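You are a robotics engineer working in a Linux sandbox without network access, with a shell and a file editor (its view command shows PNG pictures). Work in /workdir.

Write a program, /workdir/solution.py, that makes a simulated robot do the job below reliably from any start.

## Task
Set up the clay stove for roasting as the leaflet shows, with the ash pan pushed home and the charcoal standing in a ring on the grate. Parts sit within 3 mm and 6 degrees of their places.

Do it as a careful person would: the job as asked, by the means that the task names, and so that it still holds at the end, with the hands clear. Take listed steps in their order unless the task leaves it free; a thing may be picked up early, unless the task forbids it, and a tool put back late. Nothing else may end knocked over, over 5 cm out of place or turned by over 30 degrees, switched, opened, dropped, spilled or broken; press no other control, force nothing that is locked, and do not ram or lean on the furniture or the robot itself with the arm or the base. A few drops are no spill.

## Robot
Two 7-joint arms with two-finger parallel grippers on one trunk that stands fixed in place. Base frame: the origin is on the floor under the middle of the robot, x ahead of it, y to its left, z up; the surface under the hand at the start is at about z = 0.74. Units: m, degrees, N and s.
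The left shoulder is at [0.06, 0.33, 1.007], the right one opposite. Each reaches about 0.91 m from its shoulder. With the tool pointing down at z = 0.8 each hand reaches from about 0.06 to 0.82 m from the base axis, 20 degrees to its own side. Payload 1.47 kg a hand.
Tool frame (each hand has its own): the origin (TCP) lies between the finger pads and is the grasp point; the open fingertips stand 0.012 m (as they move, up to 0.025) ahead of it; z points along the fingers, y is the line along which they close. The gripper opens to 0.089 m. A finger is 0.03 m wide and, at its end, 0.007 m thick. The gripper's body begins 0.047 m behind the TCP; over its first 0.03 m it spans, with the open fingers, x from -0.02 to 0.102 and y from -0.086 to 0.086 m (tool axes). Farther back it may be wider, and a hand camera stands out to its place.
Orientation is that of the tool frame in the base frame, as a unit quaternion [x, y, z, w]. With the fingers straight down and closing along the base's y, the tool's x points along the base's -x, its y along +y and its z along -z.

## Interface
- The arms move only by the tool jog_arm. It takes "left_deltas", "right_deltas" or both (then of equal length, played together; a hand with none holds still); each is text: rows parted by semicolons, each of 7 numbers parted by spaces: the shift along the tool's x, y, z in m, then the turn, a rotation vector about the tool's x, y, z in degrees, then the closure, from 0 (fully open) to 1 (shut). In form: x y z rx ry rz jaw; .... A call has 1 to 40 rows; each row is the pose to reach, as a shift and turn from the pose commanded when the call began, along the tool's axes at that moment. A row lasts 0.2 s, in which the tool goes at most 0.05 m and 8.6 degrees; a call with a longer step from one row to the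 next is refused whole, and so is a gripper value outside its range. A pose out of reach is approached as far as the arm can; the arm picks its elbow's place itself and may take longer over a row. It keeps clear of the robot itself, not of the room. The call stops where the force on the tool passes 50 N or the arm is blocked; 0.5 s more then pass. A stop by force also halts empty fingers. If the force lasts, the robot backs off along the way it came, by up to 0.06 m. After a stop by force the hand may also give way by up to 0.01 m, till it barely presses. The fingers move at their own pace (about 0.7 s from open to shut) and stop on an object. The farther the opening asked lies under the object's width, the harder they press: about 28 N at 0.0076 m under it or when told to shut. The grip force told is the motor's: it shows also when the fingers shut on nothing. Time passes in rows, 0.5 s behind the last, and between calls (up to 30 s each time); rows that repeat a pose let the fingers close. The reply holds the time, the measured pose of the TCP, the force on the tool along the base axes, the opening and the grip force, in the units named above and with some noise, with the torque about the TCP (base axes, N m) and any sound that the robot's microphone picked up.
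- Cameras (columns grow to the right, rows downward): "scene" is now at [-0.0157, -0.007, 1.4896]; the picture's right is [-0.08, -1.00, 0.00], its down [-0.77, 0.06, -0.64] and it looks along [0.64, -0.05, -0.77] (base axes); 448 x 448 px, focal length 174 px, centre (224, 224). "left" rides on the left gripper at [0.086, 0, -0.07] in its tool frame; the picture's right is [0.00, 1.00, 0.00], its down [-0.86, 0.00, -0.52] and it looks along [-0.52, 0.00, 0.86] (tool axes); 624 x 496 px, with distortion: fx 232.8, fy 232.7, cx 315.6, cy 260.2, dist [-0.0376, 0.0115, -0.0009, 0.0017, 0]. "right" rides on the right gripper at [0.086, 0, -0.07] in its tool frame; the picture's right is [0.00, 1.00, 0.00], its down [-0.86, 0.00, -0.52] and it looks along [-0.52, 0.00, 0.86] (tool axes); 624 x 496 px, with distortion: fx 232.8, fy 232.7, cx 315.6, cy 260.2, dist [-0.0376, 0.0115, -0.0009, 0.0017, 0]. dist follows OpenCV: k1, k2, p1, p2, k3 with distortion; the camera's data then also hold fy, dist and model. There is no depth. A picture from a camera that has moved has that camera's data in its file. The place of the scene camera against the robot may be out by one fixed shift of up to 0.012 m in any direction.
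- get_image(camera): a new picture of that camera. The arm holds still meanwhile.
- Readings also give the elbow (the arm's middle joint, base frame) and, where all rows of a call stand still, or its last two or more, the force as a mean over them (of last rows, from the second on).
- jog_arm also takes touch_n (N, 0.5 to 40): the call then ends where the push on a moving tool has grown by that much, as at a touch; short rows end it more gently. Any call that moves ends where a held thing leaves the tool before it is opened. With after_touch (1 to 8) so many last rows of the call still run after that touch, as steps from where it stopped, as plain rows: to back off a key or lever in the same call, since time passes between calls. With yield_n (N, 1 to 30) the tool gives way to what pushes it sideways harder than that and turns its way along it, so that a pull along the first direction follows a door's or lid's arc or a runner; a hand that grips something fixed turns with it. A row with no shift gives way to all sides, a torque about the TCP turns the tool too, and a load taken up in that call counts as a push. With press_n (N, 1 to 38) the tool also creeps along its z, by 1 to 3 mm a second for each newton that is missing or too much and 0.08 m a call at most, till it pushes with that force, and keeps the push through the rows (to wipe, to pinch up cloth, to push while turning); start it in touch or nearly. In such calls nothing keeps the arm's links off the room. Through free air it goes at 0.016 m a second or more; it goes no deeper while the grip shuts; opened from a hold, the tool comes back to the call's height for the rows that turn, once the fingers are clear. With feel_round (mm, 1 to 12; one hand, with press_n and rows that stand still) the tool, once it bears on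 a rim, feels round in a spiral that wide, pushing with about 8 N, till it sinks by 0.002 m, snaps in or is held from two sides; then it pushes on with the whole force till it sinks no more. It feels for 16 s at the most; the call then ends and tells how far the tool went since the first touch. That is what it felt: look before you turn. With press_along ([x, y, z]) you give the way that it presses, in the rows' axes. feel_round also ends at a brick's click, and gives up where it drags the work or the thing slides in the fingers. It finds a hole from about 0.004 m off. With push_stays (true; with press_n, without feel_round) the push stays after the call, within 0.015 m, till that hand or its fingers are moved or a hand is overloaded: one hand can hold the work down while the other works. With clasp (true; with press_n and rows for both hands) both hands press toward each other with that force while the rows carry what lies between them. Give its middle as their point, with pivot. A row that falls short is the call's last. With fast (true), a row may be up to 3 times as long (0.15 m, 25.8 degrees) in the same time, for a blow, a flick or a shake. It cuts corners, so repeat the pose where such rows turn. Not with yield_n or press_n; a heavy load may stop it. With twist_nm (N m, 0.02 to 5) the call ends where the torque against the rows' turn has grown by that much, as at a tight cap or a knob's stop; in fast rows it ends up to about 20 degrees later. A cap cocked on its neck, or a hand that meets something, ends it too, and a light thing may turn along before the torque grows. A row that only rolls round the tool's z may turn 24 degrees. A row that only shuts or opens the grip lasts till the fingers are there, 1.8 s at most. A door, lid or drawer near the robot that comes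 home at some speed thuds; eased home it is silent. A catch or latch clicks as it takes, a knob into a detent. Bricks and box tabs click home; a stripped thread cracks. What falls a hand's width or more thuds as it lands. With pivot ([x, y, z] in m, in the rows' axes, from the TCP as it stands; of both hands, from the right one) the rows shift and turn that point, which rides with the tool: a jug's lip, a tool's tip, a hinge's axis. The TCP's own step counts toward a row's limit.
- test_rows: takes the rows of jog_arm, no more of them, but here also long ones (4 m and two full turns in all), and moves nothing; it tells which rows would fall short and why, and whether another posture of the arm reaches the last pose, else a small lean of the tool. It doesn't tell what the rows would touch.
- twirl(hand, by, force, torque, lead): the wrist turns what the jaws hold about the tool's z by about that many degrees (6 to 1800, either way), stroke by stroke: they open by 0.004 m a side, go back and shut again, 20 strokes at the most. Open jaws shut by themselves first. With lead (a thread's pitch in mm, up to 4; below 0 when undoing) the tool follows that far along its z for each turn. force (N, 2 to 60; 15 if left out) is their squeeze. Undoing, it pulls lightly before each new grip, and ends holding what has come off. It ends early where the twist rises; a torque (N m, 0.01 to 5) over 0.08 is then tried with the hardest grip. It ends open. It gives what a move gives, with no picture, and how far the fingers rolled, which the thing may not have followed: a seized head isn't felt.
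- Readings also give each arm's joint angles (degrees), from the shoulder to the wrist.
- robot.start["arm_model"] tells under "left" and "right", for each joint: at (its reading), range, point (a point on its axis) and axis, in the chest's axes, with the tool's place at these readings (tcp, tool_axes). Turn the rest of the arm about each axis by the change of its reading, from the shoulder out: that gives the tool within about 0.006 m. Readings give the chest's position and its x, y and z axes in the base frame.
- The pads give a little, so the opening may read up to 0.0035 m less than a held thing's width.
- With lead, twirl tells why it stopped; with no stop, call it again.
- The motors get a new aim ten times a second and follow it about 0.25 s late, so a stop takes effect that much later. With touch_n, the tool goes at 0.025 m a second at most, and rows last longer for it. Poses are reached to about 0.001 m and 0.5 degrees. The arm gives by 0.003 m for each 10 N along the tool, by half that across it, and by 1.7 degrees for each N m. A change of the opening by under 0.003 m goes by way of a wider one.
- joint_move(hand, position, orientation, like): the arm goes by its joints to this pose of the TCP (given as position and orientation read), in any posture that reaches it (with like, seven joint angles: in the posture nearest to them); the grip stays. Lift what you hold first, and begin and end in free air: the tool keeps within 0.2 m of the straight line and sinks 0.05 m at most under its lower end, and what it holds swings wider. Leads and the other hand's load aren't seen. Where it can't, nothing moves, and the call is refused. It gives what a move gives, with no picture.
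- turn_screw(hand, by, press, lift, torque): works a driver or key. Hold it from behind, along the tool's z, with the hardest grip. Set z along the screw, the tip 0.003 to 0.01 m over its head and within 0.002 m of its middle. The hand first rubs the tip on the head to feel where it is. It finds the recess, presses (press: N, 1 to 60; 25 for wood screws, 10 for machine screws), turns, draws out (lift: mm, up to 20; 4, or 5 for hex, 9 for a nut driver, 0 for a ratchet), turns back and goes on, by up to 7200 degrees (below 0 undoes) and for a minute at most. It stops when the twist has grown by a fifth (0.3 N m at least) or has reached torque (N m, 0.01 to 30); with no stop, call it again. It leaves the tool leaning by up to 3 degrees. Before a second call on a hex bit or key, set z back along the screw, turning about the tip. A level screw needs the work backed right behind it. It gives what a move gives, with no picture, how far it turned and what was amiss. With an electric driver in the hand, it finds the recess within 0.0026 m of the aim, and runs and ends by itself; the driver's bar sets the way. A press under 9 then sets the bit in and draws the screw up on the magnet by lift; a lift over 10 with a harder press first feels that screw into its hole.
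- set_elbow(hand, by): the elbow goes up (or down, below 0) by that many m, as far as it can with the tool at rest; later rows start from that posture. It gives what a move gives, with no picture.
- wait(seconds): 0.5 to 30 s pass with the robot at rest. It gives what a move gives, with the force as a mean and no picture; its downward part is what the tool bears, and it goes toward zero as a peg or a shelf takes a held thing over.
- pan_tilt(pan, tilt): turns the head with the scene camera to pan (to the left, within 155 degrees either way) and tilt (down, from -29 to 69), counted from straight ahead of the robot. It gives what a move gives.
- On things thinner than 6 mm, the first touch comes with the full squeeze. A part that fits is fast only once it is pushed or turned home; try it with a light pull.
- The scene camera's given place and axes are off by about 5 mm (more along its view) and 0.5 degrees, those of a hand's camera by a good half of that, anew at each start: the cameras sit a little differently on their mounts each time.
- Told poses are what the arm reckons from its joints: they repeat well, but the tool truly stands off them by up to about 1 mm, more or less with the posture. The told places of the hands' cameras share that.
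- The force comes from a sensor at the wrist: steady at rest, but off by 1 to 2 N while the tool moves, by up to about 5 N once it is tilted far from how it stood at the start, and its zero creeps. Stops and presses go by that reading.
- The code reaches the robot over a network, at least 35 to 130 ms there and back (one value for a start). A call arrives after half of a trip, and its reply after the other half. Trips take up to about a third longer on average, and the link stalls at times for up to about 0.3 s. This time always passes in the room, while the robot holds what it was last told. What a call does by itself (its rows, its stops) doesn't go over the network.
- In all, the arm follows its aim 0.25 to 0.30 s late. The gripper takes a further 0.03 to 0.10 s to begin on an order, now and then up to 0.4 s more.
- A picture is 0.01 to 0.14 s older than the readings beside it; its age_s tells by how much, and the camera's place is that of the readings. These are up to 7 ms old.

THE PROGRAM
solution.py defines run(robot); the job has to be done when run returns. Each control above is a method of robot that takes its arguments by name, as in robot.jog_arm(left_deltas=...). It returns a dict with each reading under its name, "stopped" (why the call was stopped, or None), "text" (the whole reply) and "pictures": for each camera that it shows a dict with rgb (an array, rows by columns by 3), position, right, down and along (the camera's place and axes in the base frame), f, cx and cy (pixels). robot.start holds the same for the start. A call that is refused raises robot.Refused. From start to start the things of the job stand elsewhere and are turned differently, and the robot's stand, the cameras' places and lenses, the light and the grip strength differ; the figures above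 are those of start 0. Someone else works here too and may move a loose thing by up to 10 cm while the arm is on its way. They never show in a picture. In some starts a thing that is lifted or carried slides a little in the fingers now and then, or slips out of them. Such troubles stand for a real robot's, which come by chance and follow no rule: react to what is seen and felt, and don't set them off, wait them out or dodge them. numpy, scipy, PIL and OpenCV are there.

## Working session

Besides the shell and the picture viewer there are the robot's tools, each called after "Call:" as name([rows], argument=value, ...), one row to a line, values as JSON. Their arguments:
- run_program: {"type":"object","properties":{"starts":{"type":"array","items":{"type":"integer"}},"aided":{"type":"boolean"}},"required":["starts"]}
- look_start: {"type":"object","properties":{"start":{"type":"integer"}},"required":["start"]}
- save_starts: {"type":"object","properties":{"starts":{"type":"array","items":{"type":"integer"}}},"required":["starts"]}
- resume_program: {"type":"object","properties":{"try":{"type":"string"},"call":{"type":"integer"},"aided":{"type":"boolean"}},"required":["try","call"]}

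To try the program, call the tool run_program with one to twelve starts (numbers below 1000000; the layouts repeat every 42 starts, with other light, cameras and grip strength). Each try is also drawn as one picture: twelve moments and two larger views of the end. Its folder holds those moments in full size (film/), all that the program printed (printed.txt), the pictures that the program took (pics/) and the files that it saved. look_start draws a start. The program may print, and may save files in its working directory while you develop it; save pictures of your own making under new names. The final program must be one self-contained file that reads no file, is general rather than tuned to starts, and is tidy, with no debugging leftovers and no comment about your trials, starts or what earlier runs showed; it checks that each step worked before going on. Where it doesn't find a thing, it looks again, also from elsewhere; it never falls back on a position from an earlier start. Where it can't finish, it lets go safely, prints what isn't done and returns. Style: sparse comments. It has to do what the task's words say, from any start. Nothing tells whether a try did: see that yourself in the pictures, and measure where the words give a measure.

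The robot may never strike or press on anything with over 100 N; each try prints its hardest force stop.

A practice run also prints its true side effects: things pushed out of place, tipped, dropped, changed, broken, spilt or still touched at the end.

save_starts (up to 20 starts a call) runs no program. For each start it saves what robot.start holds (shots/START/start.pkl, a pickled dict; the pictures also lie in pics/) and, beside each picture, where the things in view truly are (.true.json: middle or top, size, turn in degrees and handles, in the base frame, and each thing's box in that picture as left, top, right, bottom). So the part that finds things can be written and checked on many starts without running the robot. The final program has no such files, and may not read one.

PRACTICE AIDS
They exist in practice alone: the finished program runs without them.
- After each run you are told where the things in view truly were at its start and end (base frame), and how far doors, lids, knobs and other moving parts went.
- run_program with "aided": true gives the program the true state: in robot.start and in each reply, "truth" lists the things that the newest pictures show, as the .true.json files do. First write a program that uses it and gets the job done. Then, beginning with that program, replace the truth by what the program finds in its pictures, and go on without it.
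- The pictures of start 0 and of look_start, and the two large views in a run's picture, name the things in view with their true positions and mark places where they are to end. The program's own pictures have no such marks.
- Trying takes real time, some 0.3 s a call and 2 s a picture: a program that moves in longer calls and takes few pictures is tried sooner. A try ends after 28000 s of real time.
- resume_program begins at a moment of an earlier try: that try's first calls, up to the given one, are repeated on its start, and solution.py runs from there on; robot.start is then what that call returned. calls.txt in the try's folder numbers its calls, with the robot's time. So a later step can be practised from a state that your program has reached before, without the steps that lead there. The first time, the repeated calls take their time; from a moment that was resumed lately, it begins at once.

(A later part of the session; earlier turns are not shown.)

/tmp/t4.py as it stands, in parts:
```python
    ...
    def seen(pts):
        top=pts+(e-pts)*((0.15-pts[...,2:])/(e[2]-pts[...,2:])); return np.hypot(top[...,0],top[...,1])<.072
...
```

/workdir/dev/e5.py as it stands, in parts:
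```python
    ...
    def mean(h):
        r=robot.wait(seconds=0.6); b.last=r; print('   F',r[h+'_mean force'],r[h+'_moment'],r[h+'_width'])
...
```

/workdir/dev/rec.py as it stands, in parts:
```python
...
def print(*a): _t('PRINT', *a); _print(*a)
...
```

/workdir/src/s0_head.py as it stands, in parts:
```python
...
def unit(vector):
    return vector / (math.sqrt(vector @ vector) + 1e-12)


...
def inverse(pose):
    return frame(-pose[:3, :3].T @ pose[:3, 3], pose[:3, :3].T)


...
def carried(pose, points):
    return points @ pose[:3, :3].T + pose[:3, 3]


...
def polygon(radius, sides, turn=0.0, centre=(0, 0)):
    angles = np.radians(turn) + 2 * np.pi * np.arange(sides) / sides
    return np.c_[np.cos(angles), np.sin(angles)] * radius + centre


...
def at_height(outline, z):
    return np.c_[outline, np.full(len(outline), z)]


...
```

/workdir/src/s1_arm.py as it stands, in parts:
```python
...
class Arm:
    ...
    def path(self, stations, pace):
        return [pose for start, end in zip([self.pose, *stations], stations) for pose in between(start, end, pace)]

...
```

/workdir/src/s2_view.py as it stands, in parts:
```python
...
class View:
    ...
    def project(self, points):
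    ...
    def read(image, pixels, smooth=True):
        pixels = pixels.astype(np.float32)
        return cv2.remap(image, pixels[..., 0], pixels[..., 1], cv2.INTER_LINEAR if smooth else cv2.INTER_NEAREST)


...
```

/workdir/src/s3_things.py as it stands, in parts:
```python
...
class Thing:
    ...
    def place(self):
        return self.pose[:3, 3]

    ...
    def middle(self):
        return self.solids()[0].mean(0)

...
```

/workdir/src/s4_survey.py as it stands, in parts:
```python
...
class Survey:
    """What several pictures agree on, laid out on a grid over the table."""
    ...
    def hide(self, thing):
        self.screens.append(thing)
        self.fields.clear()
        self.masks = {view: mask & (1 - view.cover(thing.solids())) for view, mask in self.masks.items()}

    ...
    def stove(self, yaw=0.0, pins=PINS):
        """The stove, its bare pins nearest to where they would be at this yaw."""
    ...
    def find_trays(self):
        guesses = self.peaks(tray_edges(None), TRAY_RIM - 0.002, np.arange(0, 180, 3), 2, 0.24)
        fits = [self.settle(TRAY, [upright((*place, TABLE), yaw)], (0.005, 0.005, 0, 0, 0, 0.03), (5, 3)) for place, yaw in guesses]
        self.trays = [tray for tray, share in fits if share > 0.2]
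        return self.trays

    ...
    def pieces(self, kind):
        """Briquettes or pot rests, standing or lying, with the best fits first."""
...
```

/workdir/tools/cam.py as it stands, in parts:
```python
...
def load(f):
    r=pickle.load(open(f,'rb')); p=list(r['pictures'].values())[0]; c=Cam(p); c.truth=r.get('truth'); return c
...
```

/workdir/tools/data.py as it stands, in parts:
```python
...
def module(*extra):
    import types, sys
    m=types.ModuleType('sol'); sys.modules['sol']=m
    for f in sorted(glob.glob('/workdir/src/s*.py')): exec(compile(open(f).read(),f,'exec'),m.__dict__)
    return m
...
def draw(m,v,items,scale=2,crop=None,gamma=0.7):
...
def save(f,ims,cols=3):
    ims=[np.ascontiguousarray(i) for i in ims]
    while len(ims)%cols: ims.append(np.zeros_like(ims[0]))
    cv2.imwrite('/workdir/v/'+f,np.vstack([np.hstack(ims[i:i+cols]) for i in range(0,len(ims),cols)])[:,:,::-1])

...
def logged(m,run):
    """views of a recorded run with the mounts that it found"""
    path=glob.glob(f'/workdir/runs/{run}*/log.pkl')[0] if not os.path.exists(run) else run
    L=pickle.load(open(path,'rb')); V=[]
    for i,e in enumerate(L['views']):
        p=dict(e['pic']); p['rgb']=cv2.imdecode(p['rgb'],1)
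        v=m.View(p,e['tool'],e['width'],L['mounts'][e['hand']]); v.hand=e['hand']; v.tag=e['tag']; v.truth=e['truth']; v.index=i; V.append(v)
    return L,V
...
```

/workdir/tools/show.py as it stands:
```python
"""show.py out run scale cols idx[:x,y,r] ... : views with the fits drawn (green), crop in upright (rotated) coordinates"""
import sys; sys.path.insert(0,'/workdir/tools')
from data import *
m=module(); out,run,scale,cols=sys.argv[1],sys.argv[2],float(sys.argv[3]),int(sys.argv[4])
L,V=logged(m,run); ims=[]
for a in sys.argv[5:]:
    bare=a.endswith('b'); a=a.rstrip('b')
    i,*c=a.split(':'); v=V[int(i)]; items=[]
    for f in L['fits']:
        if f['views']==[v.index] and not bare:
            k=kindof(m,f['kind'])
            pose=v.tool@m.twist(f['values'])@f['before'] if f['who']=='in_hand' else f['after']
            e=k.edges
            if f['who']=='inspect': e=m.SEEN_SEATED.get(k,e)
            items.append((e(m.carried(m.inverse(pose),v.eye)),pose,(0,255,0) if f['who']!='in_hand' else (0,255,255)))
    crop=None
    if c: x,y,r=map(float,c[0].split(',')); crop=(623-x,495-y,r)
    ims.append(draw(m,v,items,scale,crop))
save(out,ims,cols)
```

Call:
run_program(starts=[1,2,3,9], aided=true)

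```text
start 1: the program ran to its end; ended at 716 s after 346 calls; force stops 0; side effects: none; picture: runs/013_start1/film.png
truly, at the start (base frame, m): clay stove middle [0.739, -0.052, 0.821], turned -165.0 degrees; ash pan middle [0.691, 0.142, 0.758], turned -90.0 degrees; clay grate middle [0.71, 0.27, 0.762], turned -90.0 degrees; charcoal briquette middle [0.591, 0.247, 0.772], turned -140.0 degrees; charcoal briquette middle [0.475, 0.061, 0.767], turned 17.0 degrees; charcoal briquette middle [0.409, 0.366, 0.767], turned 123.0 degrees; charcoal briquette middle [0.544, 0.423, 0.767], turned 45.0 degrees; charcoal briquette middle [0.44, -0.106, 0.767], turned -155.0 degrees; charcoal briquette middle [0.398, 0.072, 0.767], turned 121.0 degrees; pot rest middle [0.525, -0.202, 0.752], turned -175.0 degrees; pot rest middle [0.409, -0.18, 0.752], turned 40.0 degrees; pot rest middle [0.473, -0.609, 0.752], turned 178.0 degrees; round grill middle [0.64, -0.47, 0.759], turned -23.0 degrees; charcoal tray middle [0.622, 0.225, 0.747], turned -90.0 degrees
truly, at the end (base frame, m): clay stove middle [0.535, -0.032, 0.821], turned -176.0 degrees; ash pan middle [0.531, 0.018, 0.767], turned -176.0 degrees; charcoal briquette middle [0.558, -0.066, 0.854], turned -116.0 degrees; charcoal briquette middle [0.513, 0.002, 0.854], turned 64.0 degrees; charcoal briquette middle [0.553, 0.005, 0.854], turned -176.0 degrees; charcoal briquette middle [0.517, -0.068, 0.854], turned 123.0 degrees; charcoal briquette middle [0.494, -0.035, 0.854], turned 4.0 degrees; charcoal briquette middle [0.576, -0.029, 0.854], turned -176.0 degrees; pot rest middle [0.541, -0.12, 0.902], turned 43.0 degrees; pot rest middle [0.456, 0.007, 0.902], turned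 -156.0 degrees; round grill middle [0.535, -0.032, 0.928], turned 4.0 degrees
Looking again, as the fingers missed the briquette.
Looking again, as the grill did not come down on its place.
The stove is set up.

start 2: the program ran to its end; ended at 779 s after 386 calls; force stops 0; side effects: none; picture: runs/013_start2/film.png
truly, at the start (base frame, m): clay stove middle [0.655, -0.006, 0.821], turned -17.0 degrees; ash pan middle [0.848, -0.01, 0.753], turned 16.0 degrees; clay grate middle [0.719, 0.335, 0.762], turned -87.0 degrees; charcoal briquette middle [0.531, 0.168, 0.772], turned 79.0 degrees; charcoal briquette middle [0.614, 0.214, 0.772], turned -51.0 degrees; charcoal briquette middle [0.498, 0.472, 0.767], turned -82.0 degrees; charcoal briquette middle [0.413, 0.223, 0.767], turned 168.0 degrees; charcoal briquette middle [0.533, 0.235, 0.772], turned 48.0 degrees; charcoal briquette middle [0.471, 0.289, 0.767], turned -177.0 degrees; pot rest middle [0.491, -0.147, 0.752], turned -109.0 degrees; pot rest middle [0.522, -0.337, 0.757], turned 111.0 degrees; pot rest middle [0.659, -0.228, 0.752], turned -123.0 degrees; round grill middle [0.713, -0.371, 0.759], turned -88.0 degrees; grill tray middle [0.668, -0.372, 0.747], turned -88.0 degrees
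truly, at the end (base frame, m): clay stove middle [0.561, 0.008, 0.821], turned 9.0 degrees; ash pan middle [0.57, -0.041, 0.767], turned 9.0 degrees; clay grate middle [0.562, 0.008, 0.832], turned 9.0 degrees; charcoal briquette middle [0.588, -0.024, 0.854], turned 129.0 degrees; charcoal briquette middle [0.577, 0.047, 0.854], turned 9.0 degrees; charcoal briquette middle [0.536, 0.041, 0.854], turned 69.0 degrees; charcoal briquette middle [0.602, 0.015, 0.854], turned -111.0 degrees; charcoal briquette middle [0.548, -0.03, 0.854], turned 70.0 degrees; charcoal briquette middle [0.522, 0.002, 0.854], turned -111.0 degrees; pot rest middle [0.643, -0.022, 0.902], turned -72.0 degrees; pot rest middle [0.547, 0.096, 0.902], turned 39.0 degrees; pot rest middle [0.493, -0.048, 0.902], turned -172.0 degrees; round grill middle [0.563, 0.008, 0.928], turned 9.0 degrees
Looking again, as the ash pan is not where it was.
Looking again, as the pot rest did not come down on its place.
Looking again, as the right arm stopped short: stopped in row 7 (right hand): the held thing left the tool; the commanded pose is now the measured one.
The stove is set up.

start 3: the program ran to its end; ended at 719 s after 326 calls; force stops 0; side effects: none; picture: runs/013_start3/film.png
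truly, at the start (base frame, m): clay stove middle [0.651, -0.039, 0.821], turned 91.0 degrees; ash pan middle [0.678, 0.141, 0.758], turned -90.0 degrees; clay grate middle [0.697, 0.269, 0.762], turned -90.0 degrees; charcoal briquette middle [0.503, 0.441, 0.767], turned -95.0 degrees; charcoal briquette middle [0.67, 0.439, 0.767], turned -139.0 degrees; charcoal briquette middle [0.501, 0.051, 0.767], turned 126.0 degrees; charcoal briquette middle [0.548, 0.27, 0.772], turned 93.0 degrees; charcoal briquette middle [0.548, 0.184, 0.772], turned -40.0 degrees; charcoal briquette middle [0.462, -0.069, 0.767], turned -104.0 degrees; pot rest middle [0.681, -0.257, 0.752], turned -151.0 degrees; pot rest middle [0.556, -0.256, 0.752], turned -28.0 degrees; pot rest middle [0.606, -0.605, 0.752], turned 25.0 degrees; round grill middle [0.667, -0.425, 0.759], turned -90.0 degrees; charcoal tray middle [0.609, 0.224, 0.747], turned -90.0 degrees; grill tray middle [0.622, -0.425, 0.747], turned -90.0 degrees
truly, at the end (base frame, m): clay stove middle [0.561, -0.022, 0.821], turned -6.0 degrees; ash pan middle [0.555, -0.071, 0.767], turned -6.0 degrees; clay grate middle [0.561, -0.022, 0.832], turned -66.0 degrees; charcoal briquette middle [0.577, -0.059, 0.854], turned -66.0 degrees; charcoal briquette middle [0.602, -0.026, 0.854], turned 174.0 degrees; charcoal briquette middle [0.519, -0.017, 0.854], turned -127.0 degrees; charcoal briquette middle [0.544, 0.015, 0.854], turned -126.0 degrees; charcoal briquette middle [0.537, -0.055, 0.854], turned -6.0 degrees; charcoal briquette middle [0.585, 0.011, 0.854], turned -6.0 degrees; pot rest middle [0.481, -0.058, 0.902], turned -105.0 degrees; pot rest middle [0.632, -0.073, 0.902], turned -14.0 degrees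; pot rest middle [0.57, 0.066, 0.902], turned 96.0 degrees; round grill middle [0.562, -0.022, 0.928], turned -6.0 degrees
The stove is set up.

start 9: the program ran to its end; ended at 740 s after 351 calls; force stops 0; side effects: none; picture: runs/013_start9/film.png
truly, at the start (base frame, m): clay stove middle [0.709, 0.044, 0.821], turned 100.0 degrees; ash pan middle [0.691, 0.242, 0.758], turned -90.0 degrees; clay grate middle [0.622, 0.355, 0.762], turned -85.0 degrees; charcoal briquette middle [0.612, 0.489, 0.767], turned 9.0 degrees; charcoal briquette middle [0.359, 0.31, 0.767], turned -175.0 degrees; charcoal briquette middle [0.503, 0.24, 0.772], turned -62.0 degrees; charcoal briquette middle [0.458, 0.162, 0.767], turned -78.0 degrees; charcoal briquette middle [0.55, 0.156, 0.767], turned 150.0 degrees; charcoal briquette middle [0.469, 0.097, 0.767], turned 107.0 degrees; pot rest middle [0.502, -0.16, 0.752], turned 34.0 degrees; pot rest middle [0.499, -0.354, 0.757], turned 136.0 degrees; pot rest middle [0.582, -0.164, 0.752], turned -79.0 degrees; round grill middle [0.636, -0.354, 0.759], turned -88.0 degrees; charcoal tray middle [0.622, 0.325, 0.747], turned -90.0 degrees
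truly, at the end (base frame, m): clay stove middle [0.553, 0.004, 0.821], turned 156.0 degrees; ash pan middle [0.572, 0.05, 0.767], turned 156.0 degrees; clay grate middle [0.553, 0.005, 0.832], turned 37.0 degrees; charcoal briquette middle [0.591, -0.012, 0.854], turned -23.0 degrees; charcoal briquette middle [0.52, -0.02, 0.854], turned -144.0 degrees; charcoal briquette middle [0.548, 0.046, 0.854], turned 36.0 degrees; charcoal briquette middle [0.557, -0.037, 0.854], turned -24.0 degrees; charcoal briquette middle [0.515, 0.021, 0.854], turned 36.0 degrees; charcoal briquette middle [0.586, 0.029, 0.854], turned 156.0 degrees; pot rest middle [0.5, 0.075, 0.902], turned -172.0 degrees; pot rest middle [0.639, 0.014, 0.902], turned -90.0 degrees; pot rest middle [0.518, -0.076, 0.902], turned 69.0 degrees; round grill middle [0.554, 0.005, 0.928], turned -23.0 degrees
Looking again, as the left arm stopped short: stopped in row 9 (left hand): the held thing left the tool; the commanded pose is now the measured one.
Looking again, as the ash pan is not where it was.
Looking again, as the left arm stopped short: stopped in row 10 (left hand): the held thing left the tool; the commanded pose is now the measured one.
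The stove is set up.
```

```bash
cd /workdir; ls -la --time-style=full-iso runs/013*/trace.txt
```

```text
-rw-r--r-- 1 agent agent 46294 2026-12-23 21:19:22.539467561 +0000 runs/013_start1/trace.txt
-rw-r--r-- 1 agent agent 50544 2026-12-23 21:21:00.614956109 +0000 runs/013_start2/trace.txt
-rw-r--r-- 1 agent agent 43985 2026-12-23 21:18:48.910750130 +0000 runs/013_start3/trace.txt
-rw-r--r-- 1 agent agent 46493 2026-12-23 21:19:47.722700293 +0000 runs/013_start9/trace.txt
```

```bash
cd /workdir && cat > tools/tr.sh <<'E'
#!/bin/bash
# tr.sh run [from to] : overview, or the details between two times
f=$(ls -d /workdir/runs/$1)/trace.txt
if [ -z "$2" ]; then grep -E 'MOVE|PRINT|REFUSED|SURVEY False|Traceback|Error' $f | sed -E 's/,0\.7[0-9]{3},/,/g; s/0\.([0-9]{3})[0-9]/.\1/g; s/ w 0\.[0-9]+//; s/seat None/relay/' | cut -c1-${W:-130}
else awk -v a=$2 -v b=$3 '$1>=a && $1<=b' $f | grep -v 'inspect briq' | sed -E 's/ j7 [-0-9.]+//; s/0\.([0-9]{4})/.\1/g; s/, /,/g; s/  +/ /g' | cut -c1-${W:-190}; fi
E
chmod +x tools/tr.sh; for k in 1 2 9; do echo == $k; tools/tr.sh 013_start$k | grep -B1 -A1 -E 'PRINT|SURVEY|stove'; done
```

```text
== 1
  26.6 MOVE briquette  left (.475,.060,17.1) -> (.355,.164,0.0) relay pitch 0 cost 0.4 2.3s
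  60.4 PRINT Looking again, as the fingers missed the briquette.
  81.5 MOVE briquette  left (.452,.012,10.8) -> (.305,.039,0.0) relay pitch 0 cost 1.4 1.7s
 127.4 MOVE briquette  right (.440,-.106,23.4) -> (.330,-.110,0.0) relay pitch 0 cost 0.3 1.5s
 164.2 MOVE stove  right (.739,-.052,-164.8) -> (.545,-.030,-174.8) relay pitch 0 cost 0.2 1.6s
 188.8 MOVE ash pan  left (.691,.142,-89.7) -> (.531,.016,-176.5) seat 0 pitch 28 cost 1.3 1.4s
--
 601.4 MOVE grill  right (.640,-.467,156.6) -> (.534,-.033,.914,-176.5) seat 11 pitch 0 cost 0.0 0.0s
 648.6 PRINT Looking again, as the grill did not come down on its place.
 679.0 MOVE grill  right (.641,-.468,156.9) -> (.535,-.031,.914,-176.4) seat 11 pitch 15 cost 0.4 0.0s
 715.9 PRINT The stove is set up.
== 2
  27.0 MOVE stove  left (.655,-.005,-16.6) -> (.560,.000,3.4) relay pitch 0 cost 0.0 2.5s
  63.0 MOVE ash pan  left (.848,-.008,15.6) -> (.355,-.096,-150.0) relay pitch 30 cost 8.9 3.9s
 103.2 MOVE ash pan  right (.355,-.096,-150.0) -> (.569,-.039,9.3) seat 0 pitch 28 cost 1.5 1.4s
 123.6 PRINT Looking again, as the ash pan is not where it was.
 150.8 MOVE ash pan  right (.403,-.013,-149.4) -> (.569,-.039,9.4) seat 0 pitch 28 cost 2.1 1.5s
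--
 473.7 MOVE pot rest  right (.492,-.146,-2.2) -> (.494,-.046,.890,-170.7) seat 9 pitch 0 cost 0.1 0.4s
 526.6 PRINT Looking again, as the pot rest did not come down on its place.
 556.9 MOVE pot rest  right (.492,-.146,-2.1) -> (.493,-.046,.890,29.3) seat 9 pitch 15 cost 0.4 0.4s
 580.4 PRINT Looking again, as the right arm stopped short: stopped in row 7 (right hand): the held thing left the tool; the comma
 610.1 MOVE pot rest  right (.660,-.227,-1.7) -> (.493,-.046,.890,-50.7) seat 9 pitch 15 cost 2.0 0.2s
--
 747.8 MOVE grill  right (.714,-.368,91.5) -> (.561,.008,.914,-170.4) seat 11 pitch 0 cost 0.0 0.0s
 778.5 PRINT The stove is set up.
== 9
  26.6 MOVE briquette  left (.469,.097,-13.6) -> (.355,.096,0.0) relay pitch 0 cost 0.3 2.9s
  78.0 MOVE stove  left (.710,.045,100.2) -> (.560,.000,150.2) relay pitch 0 cost 0.0 2.0s
 101.5 MOVE ash pan  left (.692,.242,-89.5) -> (.330,.471,30.0) relay pitch 15 cost 2.6 2.5s
 122.0 PRINT Looking again, as the left arm stopped short: stopped in row 9 (left hand): the held thing left the tool; the command
 145.1 MOVE ash pan  left (.677,.240,-89.0) -> (.355,.473,30.0) relay pitch 0 cost 2.8 2.2s
 197.6 MOVE ash pan  left (.355,.473,30.0) -> (.571,.049,156.5) seat 0 pitch 28 cost 0.2 1.6s
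 212.0 PRINT Looking again, as the ash pan is not where it was.
 236.8 MOVE ash pan  left (.366,.449,31.6) -> (.572,.049,156.4) seat 0 pitch 28 cost 1.4 1.9s
 300.7 MOVE grate  left (.623,.357,34.8) -> (.552,.005,.815,96.3) seat 1 pitch 0 cost 0.2 0.3s
 321.2 PRINT Looking again, as the left arm stopped short: stopped in row 10 (left hand): the held thing left the tool; the comman
 352.4 MOVE grate  left (.625,.357,35.7) -> (.552,.005,.815,156.3) seat 1 pitch 0 cost 0.2 0.2s
--
 704.1 MOVE grill  right (.637,-.351,91.5) -> (.552,.004,.914,156.4) seat 11 pitch 0 cost 0.0 0.0s
 739.7 PRINT The stove is set up.
```

```bash
cd /workdir && tools/tr.sh 013_start1 612 636; echo ...; tools/tr.sh 013_start1 692 716; echo; echo == 2; tools/tr.sh 013_start2 484 510
```

```text
 613.1 #292 probe r [.6406,-.4674,.8273] w .0236 F [-0.1,0.4,-0.1] M [-0.07,0.02,0.01] 
 613.1 view 58 r take
 613.1 fit take grill (.6396,-.4698,.7450,156.7) 0.75 d [-0.2,2.3,0.0] 0.2
 616.0 #294 probe r [.6402,-.4696,.7778] w .0236 F [-0.2,0.2,0.0] M [-0.05,-0.03,-0.01] 
 617.2 #295 grip r [.6392,-.4696,0.778] w 0.008 F [-1.3,0.4,0.1] M [-0.14,-0.26,-0.01] 
 620.0 #296 slide r [.6399,-.4698,1.025] w 0.008 F [0.1,0.4,-3.7] M [-0.07,0.03,0.0] 
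 622.6 #297 travel r [.5355,-.0341,1.0247] w 0.008 F [-0.1,0.4,-4.1] M [-0.07,0.0,0.0] 
 624.4 #298 slide r [0.534,-.0328,.9873] w 0.008 F [-0.1,0.4,-3.7] M [-0.07,0.02,0.0] 
 624.4 view 59 r set_down
 624.4 fit in_hand [3.5,0.1,6.8] [-0.0,-4.3,0.2] 0.53
 624.4 fit see_stove stove (.5351,-.0318,.7400,-176.5) 0.58 d [-0.7,-1.1,0.0] -0.0
 626.6 #300 probe r [.5307,-.0318,.9622] w 0.008 F [0.0,0.2,-4.1] M [-0.03,0.04,0.0] TOUCH
 627.9 #301 probe r [.5312,-.0318,.9596] w 0.008 F [-0.3,0.1,-4.0] M [-0.02,0.0,0.01] TOUCH
 629.1 #302 slide r [.5316,-.0319,1.0253] w 0.008 F [0.2,0.2,-4.7] M [-0.04,0.05,0.0] 
 631.7 #303 travel r [.6401,-.4683,1.0245] w 0.008 F [-0.1,0.1,-4.1] M [-0.02,0.0,0.0] 
...
 694.3 #332 probe r [0.637,-.4665,0.831] w .0243 F [-0.1,0.4,0.0] M [-0.06,0.01,-0.01] 
 694.3 view 69 r take
 694.3 fit take grill (.6418,-.4711,.7450,157.2) 0.77 d [-1.7,2.6,0.0] 0.2
 697.1 #334 probe r [.6381,-.4694,.7809] w .0243 F [-0.6,0.6,-0.4] M [-0.1,-0.07,0.0] 
 698.4 #335 grip r [.6379,-.4694,.7809] w 0.008 F [-0.5,0.3,-0.5] M [-0.04,-0.11,0.01] 
 701.0 #336 slide r [.6378,-.4695,1.0247] w 0.008 F [-0.1,0.2,-4.1] M [-0.03,0.01,0.0] 
 703.7 #337 travel r [.5322,-0.033,1.0248] w 0.008 F [-0.7,0.4,-4.3] M [-0.07,-0.09,-0.01] 
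 704.8 #338 slide r [.5324,-0.033,.9899] w 0.008 F [-1.0,0.0,-4.4] M [-0.01,-0.11,0.0] 
 704.8 view 70 r set_down
 704.8 fit in_hand [-0.6,0.1,0.5] [0.2,-0.6,0.2] 0.80
 704.8 fit see_stove stove (.5346,-.0316,.7400,-176.4) 0.73 d [1.0,0.2,0.0] -0.0
 707.6 #340 probe r [.5314,-.0325,.9497] w 0.008 F [-0.3,0.1,-2.5] M [-0.03,0.05,-0.01] TOUCH
 709.7 #341 grip r [.5314,-.0316,.9496] w .0148 F [-0.5,0.6,-0.2] M [-0.09,-0.05,-0.02] 
 711.0 #342 slide r [.5308,-.0314,1.0252] w .0148 F [-0.6,0.4,0.0] M [-0.05,-0.08,-0.02] 
 712.4 #343 grip r [.5309,-.0313,1.0255] w .0889 F [-0.5,0.4,-0.2] M [-0.06,-0.07,-0.01] 
 713.6 #344 travel r [.4872,-.0441,1.0246] w .0889 F [-0.5,0.3,-0.5] M [-0.02,-0.07,-0.01] 
 713.6 view 71 r inspect
 713.6 fit inspect grill (.5346,-.0324,.9140,-176.5) 0.88 d [0.0,0.8,0.0] -0.1
 715.9 #346 travel r [.2793,-0.494,1.0802] w .0889 F [-0.2,1.0,-0.3] M [-0.13,0.0,0.0] 
 715.9 PRINT The stove is set up.

== 2
 488.7 #235 probe r [.4927,-.1464,.8237] w .0396 F [0.1,-0.3,-0.3] M [0.03,0.03,0.0] 
 488.7 view 50 r take
 488.7 fit take pot rest (.4917,-.1470,.7400,-2.2) 1.00 d [-0.5,-0.1,0.0] -0.0
 491.4 #237 probe r [.4915,-0.147,0.773] w .0396 F [0.1,-0.1,-0.2] M [0.01,0.04,0.0] 
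 492.4 #238 grip r [.4915,-.1471,0.773] w .0238 F [0.1,-0.1,-0.1] M [0.01,0.04,0.0] 
 494.9 #239 slide r [.4913,-.1469,1.0252] w .0238 F [0.2,0.1,-0.9] M [-0.01,0.05,0.0] 
 499.2 #240 travel r [.4945,-.0458,1.0257] w .0238 F [0.3,-0.3,-0.6] M [0.04,0.07,-0.01] 
 500.1 #241 slide r [0.494,-.0464,.9942] w .0238 F [0.3,-0.4,-0.8] M [0.04,0.07,0.0] 
 501.9 #242 probe r [.4945,-.0462,.9631] w .0238 F [0.3,0.0,-0.5] M [-0.01,0.06,0.0] 
 501.9 view 51 r set_down
 501.9 fit in_hand [0.3,-0.2,-0.5] [0.0,0.3,0.0] 0.64
 501.9 fit see_stove stove (.5614,.0089,.7400,9.6) 0.81 d [-0.6,-0.2,0.0] 0.2
 504.4 #244 probe r [.4942,-.0468,.9289] w .0238 F [0.3,0.0,-0.5] M [-0.01,0.06,0.0] TOUCH
 505.5 #245 probe r [.4941,-.0471,.9279] w .0238 F [-0.6,-0.6,0.2] M [0.01,0.07,0.0] TOUCH
 507.0 #246 slide r [.4944,-.0478,1.0255] w .0238 F [0.2,-0.2,-0.7] M [0.02,0.06,0.0] 
```

```bash
cd /workdir && python tools/show.py a.png 013_start2 2.5 1 51:310,200,130 && python tools/show.py b.png 013_start1 1.31 1 59:310,200,248 && python - <<'E'
import cv2,numpy as np,pickle
a=cv2.imread('v/a.png'); b=cv2.imread('v/b.png'); h=min(len(a),len(b)); cv2.imwrite('v/a.png',np.hstack([a[:h],b[:h]]))
for r,i,n in(('013_start1',59,'grill'),('013_start1',58,'grill'),('013_start2',51,'rest'),('013_start2',51,'stove')):
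    L=pickle.load(open(f'runs/{r}/log.pkl','rb'))
    for t in L['views'][i]['truth']:
        if n in t['name'] and 'tray' not in t['name']: print(r,i,t)
E
```

```text
013_start1 59 {'name': 'round grill', 'centre': [0.535, -0.033, 0.959], 'size': [0.196, 0.196, 0.028], 'yaw': 3.0, 'tilt': 0, 'foot_top_z': [0.945, 0.973]}
013_start1 58 {'name': 'round grill', 'centre': [0.64, -0.47, 0.759], 'size': [0.196, 0.196, 0.028], 'yaw': -23.0, 'tilt': 0, 'foot_top_z': [0.745, 0.773]}
013_start2 51 {'name': 'pot rest', 'centre': [0.495, -0.046, 0.942], 'size': [0.025, 0.025, 0.024], 'yaw': 82.0, 'tilt': 0, 'foot_top_z': [0.93, 0.954]}
013_start2 51 {'name': 'pot rest', 'centre': [0.522, -0.337, 0.757], 'size': [0.025, 0.025, 0.024], 'yaw': 111.0, 'tilt': 0, 'foot_top_z': [0.745, 0.769]}
013_start2 51 {'name': 'pot rest', 'centre': [0.659, -0.228, 0.752], 'size': [0.025, 0.025, 0.024], 'yaw': -123.0, 'tilt': 0, 'foot_top_z': [0.74, 0.764]}
013_start2 51 {'name': 'clay stove', 'centre': [0.561, 0.008, 0.821], 'size': [0.198, 0.198, 0.162], 'yaw': 9.0, 'tilt': 0, 'foot_top_z': [0.74, 0.902]}
```

View /workdir/v/a.png

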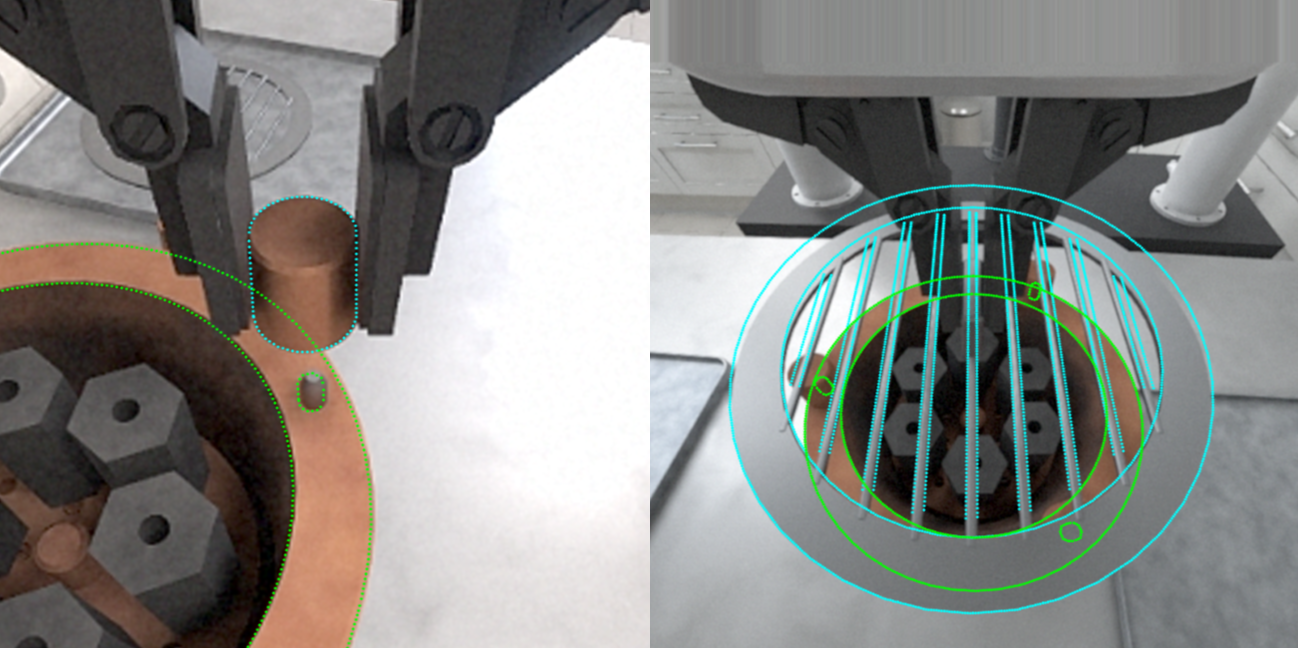

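```bash
cd /workdir && cat > solution.py <<'E'
def run(robot):
    s=robot.start; print({k:s[k] for k in ('right_position','right_wrist_force','right_width')})
    r=robot.jog_arm(right_deltas='0 0 0 0 0 0 1; 0 0 0 0 0 0 1; 0 0 0 0 0 0 1', press_n=10, feel_round=3); print(r['stopped'],'|',r['text'][:900])
    r=robot.jog_arm(right_deltas='0 0 0 0 0 0 1; 0 0 0 0 0 0 1'); print(r['time_s'],r['right_position'],r['right_wrist_force'])
    r=robot.jog_arm(right_deltas='0 0 0 0 0 0 1; 0 0 0 0 0 0 1; 0 0 0 0 0 0 1', press_n=10, feel_round=3); print(r['stopped'],'|',r['text'][:500])
    r=robot.jog_arm(right_deltas='0 0 0 0 0 0 .65'); print(r['time_s'],r['right_position'],r['right_wrist_force'])
    r=robot.jog_arm(right_deltas='0 0 -0.04 0 0 0 .65'); print(r['time_s'],r['right_position'],r['right_wrist_force'])
E
sed -n 243,247p runs/013_start2/calls.txt
python - <<'E'
import re,glob
for f in sorted(glob.glob('/workdir/runs/01[23]*/trace.txt')):
    out=[]; kind=None
    for l in open(f):
        if 'MOVE' in l: kind=l.split()[2]; seat='seat None' not in l; z0=float(re.findall(r'\(([^)]*)\)',l)[0].split(',')[2]); z1=float(re.findall(r'\(([^)]*)\)',l)[1].split(',')[2]); zg=None; ih=''
        m=re.search(r'#\d+ (\w+) [lr] \[([^\]]*)\]',l)
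        if 'in_hand' in l: ih=re.search(r'\[([^\]]*)\]',l).group(1).split(',')[2].strip()
        if m and kind:
            z=float(m.group(2).split(',')[2])
            if m.group(1)=='grip' and zg is None and z<0.9: zg=z
            if 'TOUCH' in l and zg and kind!='ash': out.append(f'{kind[:4]}{"" if seat else "~"}{(z-(zg-z0+z1))*1e3:+.1f}/{ih}')
    print(f[14:25],*out)
E
```

```text
243 502.0 s get_image
244 504.4 s jog_arm
245 505.5 s jog_arm
246 507.0 s jog_arm
247 511.3 s joint_move
012_start0/ briq~+0.1/ grat+0.2/1.0 grat+0.0/1.4 grat-0.1/1.0 briq-0.6/-0.0 briq-1.0/0.7 briq-1.0/0.0 briq-1.2/-0.7 briq~-0.1/ briq-0.9/0.2 briq~+0.1/ briq-0.7/0.2 pot-0.1/0.9 pot+6.7/-1.1 pot+0.0/-1.1 pot-0.2/-0.5 gril+0.1/0.9
013_start1/ briq~+2.6/ briq~-0.1/ grat+0.0/0.6 briq-0.8/-0.9 briq-0.8/-0.1 briq-0.9/-1.1 briq-0.6/-0.5 briq+2.3/2.5 briq+1.7/2.3 pot-0.2/0.2 pot+0.2/-0.3 pot+6.6/-1.2 pot+0.3/-1.2 gril+15.2/6.8 gril+12.6/6.8 gril-155.8/6.8 gril-159.7/6.8 gril-0.2/0.5
013_start2/ grat+3.4/4.3 briq-1.0/-0.3 briq-1.3/-0.6 briq+1.5/2.1 briq-1.0/-0.1 briq-1.0/0.2 briq~-0.1/ briq+3.1/3.6 pot+5.9/-0.5 pot+4.9/-0.5 pot-150.8/-0.5 pot-0.3/-1.0 pot+5.8/-0.9 pot-0.1/-0.9 pot~+12.8/ pot+0.1/-0.7 gril+2.8/2.9
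013_start3/ briq~+0.2/ briq~-0.3/ pot~-0.9/ grat+3.6/4.8 briq-0.9/-0.7 briq-0.7/-1.1 briq-0.8/-0.9 briq+3.5/-0.3 briq+3.4/-0.3 briq+2.9/3.3 briq-1.0/-0.3 pot+5.5/-0.2 pot+4.3/-0.2 pot+0.3/0.2 pot-0.0/-1.4 gril-0.1/-0.3
013_start9/ briq~+0.2/ grat+4.1/5.1 briq-0.8/-0.4 briq-1.2/-0.2 briq-1.0/-0.6 briq-1.1/-0.1 briq-1.1/-0.7 briq-0.7/0.1 pot+1.5/1.7 pot+5.5/-0.7 pot+0.0/-0.7 pot+6.1/2.3 pot+4.0/2.3 gril-0.1/0.0
```

Call:
resume_program(try="013_start2", call=244)

```text
start 2: the program ran to its end; ended at 524 s after 5 calls; force stops 0; side effects: none; picture: runs/014_start2/film.png
truly, at the start (base frame, m): clay stove middle [0.655, -0.006, 0.821], turned -17.0 degrees; ash pan middle [0.848, -0.01, 0.753], turned 16.0 degrees; clay grate middle [0.719, 0.335, 0.762], turned -87.0 degrees; charcoal briquette middle [0.531, 0.168, 0.772], turned 79.0 degrees; charcoal briquette middle [0.614, 0.214, 0.772], turned -51.0 degrees; charcoal briquette middle [0.498, 0.472, 0.767], turned -82.0 degrees; charcoal briquette middle [0.413, 0.223, 0.767], turned 168.0 degrees; charcoal briquette middle [0.533, 0.235, 0.772], turned 48.0 degrees; charcoal briquette middle [0.471, 0.289, 0.767], turned -177.0 degrees; pot rest middle [0.491, -0.147, 0.752], turned -109.0 degrees; pot rest middle [0.522, -0.337, 0.757], turned 111.0 degrees; pot rest middle [0.659, -0.228, 0.752], turned -123.0 degrees; round grill middle [0.713, -0.371, 0.759], turned -88.0 degrees; grill tray middle [0.668, -0.372, 0.747], turned -88.0 degrees
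truly, at the end (base frame, m): clay stove middle [0.56, 0.007, 0.821], turned 11.0 degrees; ash pan middle [0.57, -0.042, 0.767], turned 11.0 degrees; clay grate middle [0.561, 0.007, 0.832], turned 10.0 degrees; charcoal briquette middle [0.587, -0.024, 0.854], turned 130.0 degrees; charcoal briquette middle [0.575, 0.046, 0.854], turned 10.0 degrees; charcoal briquette middle [0.534, 0.039, 0.854], turned 70.0 degrees; charcoal briquette middle [0.601, 0.014, 0.854], turned -110.0 degrees; charcoal briquette middle [0.548, -0.031, 0.854], turned 71.0 degrees; charcoal briquette middle [0.521, 0.0, 0.854], turned -110.0 degrees; pot rest middle [0.493, -0.049, 0.902], turned 85.0 degrees; pot rest middle [0.522, -0.337, 0.757], turned 111.0 degrees; pot rest middle [0.659, -0.228, 0.752], turned -123.0 degrees; round grill middle [0.713, -0.371, 0.759], turned -88.0 degrees; grill tray middle [0.668, -0.372, 0.747], turned -88.0 degrees; charcoal tray middle [0.672, 0.275, 0.747], turned -90.0 degrees
{'right_position': [0.4941, -0.047, 0.9288], 'right_wrist_force': [0.3, 0.0, -0.5], 'right_width': 0.0238}
stopped in row 3 (right hand): it sank and bears again, or is held from two sides; the commanded pose is now the measured one | time_s: 512.8
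left_position: [0.2798, 0.4936, 1.0798]
left_orientation: [0.707, 0.707, 0.0, 0.0]
left_wrist_force: [0.0, -0.1, -0.4]
left_mean force: [0.04, -0.35, -0.31]
left_moment: [0.02, 0.0, 0.0]
left_width: 0.0888
left_finger_force: 0.1
left_joint angles: [-36.4, -39.9, -0.2, 132.6, -0.1, 87.3, 53.5]
left_elbow: [-0.059, 0.243, 1.265]
right_position: [0.4921, -0.0494, 0.9215]
right_orientation: [0.576, 0.817, 0.012, 0.002]
right_wrist_force: [0.1, -0.2, 0.2]
right_mean force: [-1.48, -0.64, 6.9]
right_moment: [0.03, 0.06, 0.0]
right_width: 0.0238
right_finger_force: 20.3
right_joint angles: [29.0, 10.2, 4.1, 112.5, -0.5, 56.0, -76.3]
right_elbow: [0.1491, -0.2771, 1.286]
right joints allow a turn about the tool's z of: [250.0, -100.0]
the right tool went since the first touch: [-0.0018, -0.0024, -0.0014]
chest position: [-0.0, 0.0002, 1.007]
chest axes: [[1.0, 0.0, 0.0], [0.0, 1.0,
513.7 [0.4921, -0.0494, 0.9215] [0.2, -0.2, 0.1]
stopped in row 3 (right hand): it sank and bears again, or is held from two sides; the commanded pose is now the measured one | time_s: 521.8
left_position: [0.2798, 0.4937, 1.0797]
left_orientation: [0.707, 0.707, 0.0, 0.0]
left_wrist_force: [0.0, -0.1, -0.4]
left_mean force: [0.05, -0.2, -0.35]
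left_moment: [0.02, 0.0, 0.0]
left_width: 0.0888
left_finger_force: 0.1
left_joint angles: [-36.4, -39.9, -0.2, 132.6, -0.1, 87.3, 53.5]
left_elbow: [-0.059, 0.243, 1.265]
right_position: [0.4928, -0.0486, 0.9205]
right_orientation: [0.581, 0.814, 0.007, 0.003]
right_wrist_force: [0.2, -0.3, -0.4]
right_mean force: [-1.07, -0.39
522.7 [0.4928, -0.0486, 0.9206] [0.2, -0.2, -0.2]
523.5 [0.4927, -0.049, 0.961] [0.1, -0.2, -0.3]
```

```bash
cd /workdir && tools/tr.sh 013_start2 | tail -9; tools/tr.sh 013_start2 568 584;  W=330 tools/tr.sh 013_start2 608 611 | grep SURVEY; tools/tr.sh 013_start2 648 715 | grep -v -E 'see_stove|travel|view'; python - <<'E'
import pickle
L=pickle.load(open('/workdir/runs/013_start2/log.pkl','rb')); seen=set()
for i,v in enumerate(L['views']):
    for t in v['truth'] or []:
        if 'rest' in t['name'] and str(t) not in seen: seen.add(str(t)); print(i,v['tag'],t['centre'],t['yaw'],t['tilt'])
E
```

```text
 526.6 PRINT Looking again, as the pot rest did not come down on its place.
 556.9 MOVE pot rest  right (.492,-.146,-2.1) -> (.493,-.046,.890,29.3) seat 9 pitch 15 cost 0.4 0.4s
 580.4 PRINT Looking again, as the right arm stopped short: stopped in row 7 (right hand): the held thing left the tool; the comma
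 610.1 MOVE pot rest  right (.660,-.227,-1.7) -> (.493,-.046,.890,-50.7) seat 9 pitch 15 cost 2.0 0.2s
 648.7 MOVE pot rest  right (.522,-.335,0.8) -> (.546,.094,.890,-70.4) seat 8 pitch 15 cost 0.6 0.2s
 680.0 MOVE pot rest LYING right (.481,-.148,164.8) -> (.455,-.171,90.0) relay pitch 45 cost 3.7 1.7s
 716.7 MOVE pot rest  right (.455,-.171,90.0) -> (.644,-.021,.890,-150.2) seat 10 pitch 15 cost 0.4 0.5s
 747.8 MOVE grill  right (.714,-.368,91.5) -> (.561,.008,.914,-170.4) seat 11 pitch 0 cost 0.0 0.0s
 778.5 PRINT The stove is set up.
 568.2 #275 slide r [.4878,-.1476,.9758] w .0399 F [0.1,0.0,0.2] M [-0.01,0.05,0.0] 
 574.7 #276 probe r [.4887,-.1473,.8261] w .0399 F [0.2,0.0,-0.3] M [-0.01,0.04,0.01] 
 574.7 view 61 r take
 574.7 fit take pot rest (.4919,-.1466,.7400,-2.1) 0.93 d [-0.5,-0.6,0.0] -0.0
 577.4 #278 probe r [0.488,-.1481,.7764] w .0399 F [0.1,-0.1,-0.2] M [0.0,0.04,0.01] 
 578.6 #279 grip r [.4879,-.1481,.7763] w .0238 F [0.4,0.0,-0.2] M [0.0,0.08,0.0] 
 580.4 #280 slide r [.4906,-.1468,0.912] w 0.0 F [0.6,0.2,3.0] M [-0.05,0.15,-0.01] stopped in row 7 (right hand): the held thing left the tool; the commanded pose is now the measured one
 580.4 PRINT Looking again,as the right arm stopped short: stopped in row 7 (right hand): the held thing left the tool; the commanded pose is now the measured one.
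 581.4 #281 grip r [0.488,-.1475,.9066] w .0158 F [0.1,-0.1,-0.2] M [0.01,0.03,0.01] 
 583.0 #282 slide r [.4883,-.1474,1.019] w .0158 F [0.2,-0.2,-0.6] M [0.01,0.04,0.01] 
 610.1 SURVEY True stov(0.561,0.009,9) tray(0.669,-0.371,92) tray(0.680,0.275,90) leaf(0.931,-0.357,-89) gril(0.714,-0.368,92) pot (0.660,-0.227,-2) pot L(0.482,-0.148,165) pot (0.523,-0.336,1)
 648.7 fit inspect pot rest (.4931,-.0480,.8900,9.6) 1.00 d [-0.9,-0.5,0.0] -0.0
 648.7 MOVE pot rest right (.5225,-.3356,.7450,0.8) -> (.5469,.0947,.8900,-70.4) seat 8 pitch 15 w 0.024 cost 0.6 0.2s
 650.2 #321 grip r [0.527,-.0258,1.0254] w .0399 F [0.5,-0.3,-0.4] M [0.04,0.09,0.04] 
 652.9 #323 slide r [.5265,-.3356,.9766] w .0399 F [0.2,-0.4,0.3] M [0.04,0.06,-0.02] 
 659.4 #324 probe r [0.527,-.3357,.8309] w .0399 F [0.5,-0.2,0.0] M [0.02,0.09,-0.01] 
 659.4 fit take pot rest (.5227,-.3368,.7450,0.8) 0.96 d [0.2,-1.2,0.0] 0.0
 662.0 #326 probe r [0.527,-.3369,0.781] w .0399 F [0.6,-0.2,0.0] M [0.02,0.13,-0.02] 
 663.0 #327 grip r [.5269,-.3369,0.781] w .0241 F [0.3,-0.2,0.1] M [0.02,0.08,-0.02] 
 665.6 #328 slide r [.5263,-0.337,1.0249] w .0241 F [0.5,-0.5,-0.5] M [0.07,0.12,-0.03] 
 671.3 #330 probe r [.5481,.0905,.9652] w .0241 F [0.5,-0.4,-0.3] M [0.04,0.1,0.01] 
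 671.3 fit in_hand [0.3,-0.2,-0.9] [0.0,0.1,-0.0] 1.00
 673.7 #332 probe r [.5483,.0912,.9318] w .0241 F [0.6,-0.3,-0.5] M [0.03,0.12,0.01] TOUCH
 675.0 #333 probe r [.5487,.0908,.9259] w .0241 F [0.6,-0.3,0.3] M [0.02,0.1,0.01] TOUCH
 675.9 #334 grip r [.5488,.0918,.9258] w .0304 F [0.7,-0.1,-0.1] M [0.0,0.12,0.01] 
 677.4 #335 slide r [.5482,.0911,1.0252] w .0304 F [0.9,-0.1,0.2] M [0.0,0.16,0.03] 
 678.6 #336 grip r [.5482,.0911,1.0257] w .0888 F [0.7,-0.1,-0.1] M [0.0,0.13,0.02] 
 680.0 fit inspect pot rest (.4943,-.0476,.8900,9.8) 1.00 d [-1.1,-0.2,0.0] -0.0
 680.0 fit inspect pot rest (.5474,.0963,.8900,9.8) 1.00 d [-0.1,1.3,0.0] -0.0
 680.0 MOVE pot rest LYING right (.4817,-.1484,.7523,164.8) -> (.4550,-.1715,.7400,90.0) seat None pitch 45 w 0.024 cost 3.7 1.7s
 683.1 #339 grip r [.5283,.0434,1.0251] w .0399 F [0.4,-0.4,0.0] M [0.04,0.09,0.0] 
 686.1 #341 slide r [.4511,-.1403,.9741] w .0399 F [0.2,-0.3,-0.3] M [-0.01,0.03,0.03] 
 692.8 #342 probe r [0.452,-.1401,.8226] w .0399 F [0.2,-0.3,-0.2] M [0.01,0.03,0.04] 
 692.8 fit take pot rest (.4796,-.1481,.7523,164.5) 1.00 d [0.0,0.3,2.0] -0.0
 695.5 #344 probe r [.4497,-.1395,.7723] w .0399 F [0.5,-0.4,-0.3] M [0.02,0.05,0.05] 
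 696.6 #345 grip r [.4496,-.1399,.7715] w .0231 F [0.2,-0.4,-0.2] M [0.02,0.03,0.05] 
 699.2 #346 slide r [.4496,-.1401,1.0258] w .0231 F [0.3,-0.3,-0.2] M [0.0,0.05,0.04] 
 710.3 #348 probe r [.4552,-0.191,.8217] w .0231 F [0.3,-0.5,-0.5] M [0.06,0.05,0.02] 
 713.2 #349 probe r [0.455,-.1917,0.772] w .0231 F [0.5,-0.4,0.2] M [0.04,0.08,0.05] TOUCH
 714.2 #350 grip r [.4551,-.1907,.7722] w .0314 F [0.5,-0.2,-0.3] M [0.03,0.08,0.04] 
0 survey [0.491, -0.147, 0.752] -109.0 0
0 survey [0.522, -0.337, 0.757] 111.0 0
0 survey [0.659, -0.228, 0.752] -123.0 0
51 set_down [0.495, -0.046, 0.942] 82.0 0
52 survey [0.492, -0.147, 0.752] -108.0 0
62 survey [0.469, -0.146, 0.752] -106.0 92
72 set_down [0.493, -0.048, 0.942] -172.0 0
73 inspect [0.493, -0.048, 0.902] -172.0 0
75 set_down [0.547, 0.095, 0.941] 40.0 0
76 inspect [0.547, 0.096, 0.902] 39.0 0
78 take [0.456, -0.172, 0.752] 169.0 0
79 set_down [0.645, -0.022, 0.942] -71.0 0
80 inspect [0.643, -0.022, 0.902] -72.0 0
```

```bash
cd /workdir && python - <<'E'
import sys; sys.path.insert(0,'tools')
from data import *
m=module(); L,V=logged(m,'013_start2')
S=m.Survey(V[62:70]); st=S.stove(9); S.hide(st); S.find_trays()
ps=S.pieces(m.REST)
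def ends(thing,views):
    out=[]
    for v in views:
        eye=m.carried(m.inverse(thing.pose),v.eye)
        for z,sign in((0,-1),(0.024,1)):
            facing=sign*m.unit(eye-(0,0,z))[2]
            if facing<.2: continue
            px=v.project(m.carried(thing.pose,m.at_height(np.vstack([m.polygon(.002,8),m.polygon(.0085,8)]),z)))[None]
            if not v.read(v.free,px,False).all(): continue
            b=v.read(v.colours,px)[0,:,0]; out.append(f'v{v.index}{"ft"[sign>0]} f{facing:.2f} d{np.linalg.norm(eye):.2f} {1-b[:8].mean()/np.median(b[8:]):.2f}')
    return out
for th,sh in ps[:5]: print(th.place.round(3),th.lying,round(sh,2),ends(th,S.views))
th=[t for t,s in ps if t.lying][0]; ims=[]
for v in [*S.views,V[77]]:
    q=v.project(th.middle()); 
    if 10<q[0]<614 and 10<q[1]<486: ims.append(draw(m,v,[],6*(1 if v.index!=77 else .5),(q[0],q[1],20 if v.index!=77 else 40)))
save('a.png',ims,5)
E
```

```text
[ 0.66  -0.227  0.74 ] False 0.91 ['v63t f0.79 d0.51 0.03', 'v66t f0.84 d0.48 0.03', 'v67t f0.90 d0.46 0.02', 'v68t f0.90 d0.46 -0.01', 'v69t f0.60 d0.66 0.04']
[ 0.482 -0.148  0.752] True 0.89 ['v62t f0.23 d0.50 0.29', 'v63f f0.37 d0.52 0.01', 'v65t f0.43 d0.85 0.10', 'v67f f0.46 d0.49 0.47']
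[ 0.523 -0.336  0.745] False 0.87 ['v63t f0.65 d0.61 -0.01', 'v65t f0.37 d1.03 -0.00', 'v66t f0.87 d0.46 0.03', 'v67t f0.74 d0.55 -0.03', 'v68t f0.86 d0.48 -0.05', 'v69t f0.74 d0.53 0.01']
[ 0.834 -0.805  0.74 ] False 0.52 ['v68t f0.69 d0.59 -0.01']
[ 0.58  -0.128  0.752] True 0.49 ['v62t f0.55 d0.51 -0.28', 'v63t f0.31 d0.47 0.02', 'v64t f0.72 d0.69 0.02', 'v65t f0.85 d0.86 -0.04', 'v68f f0.56 d0.52 0.45']
```

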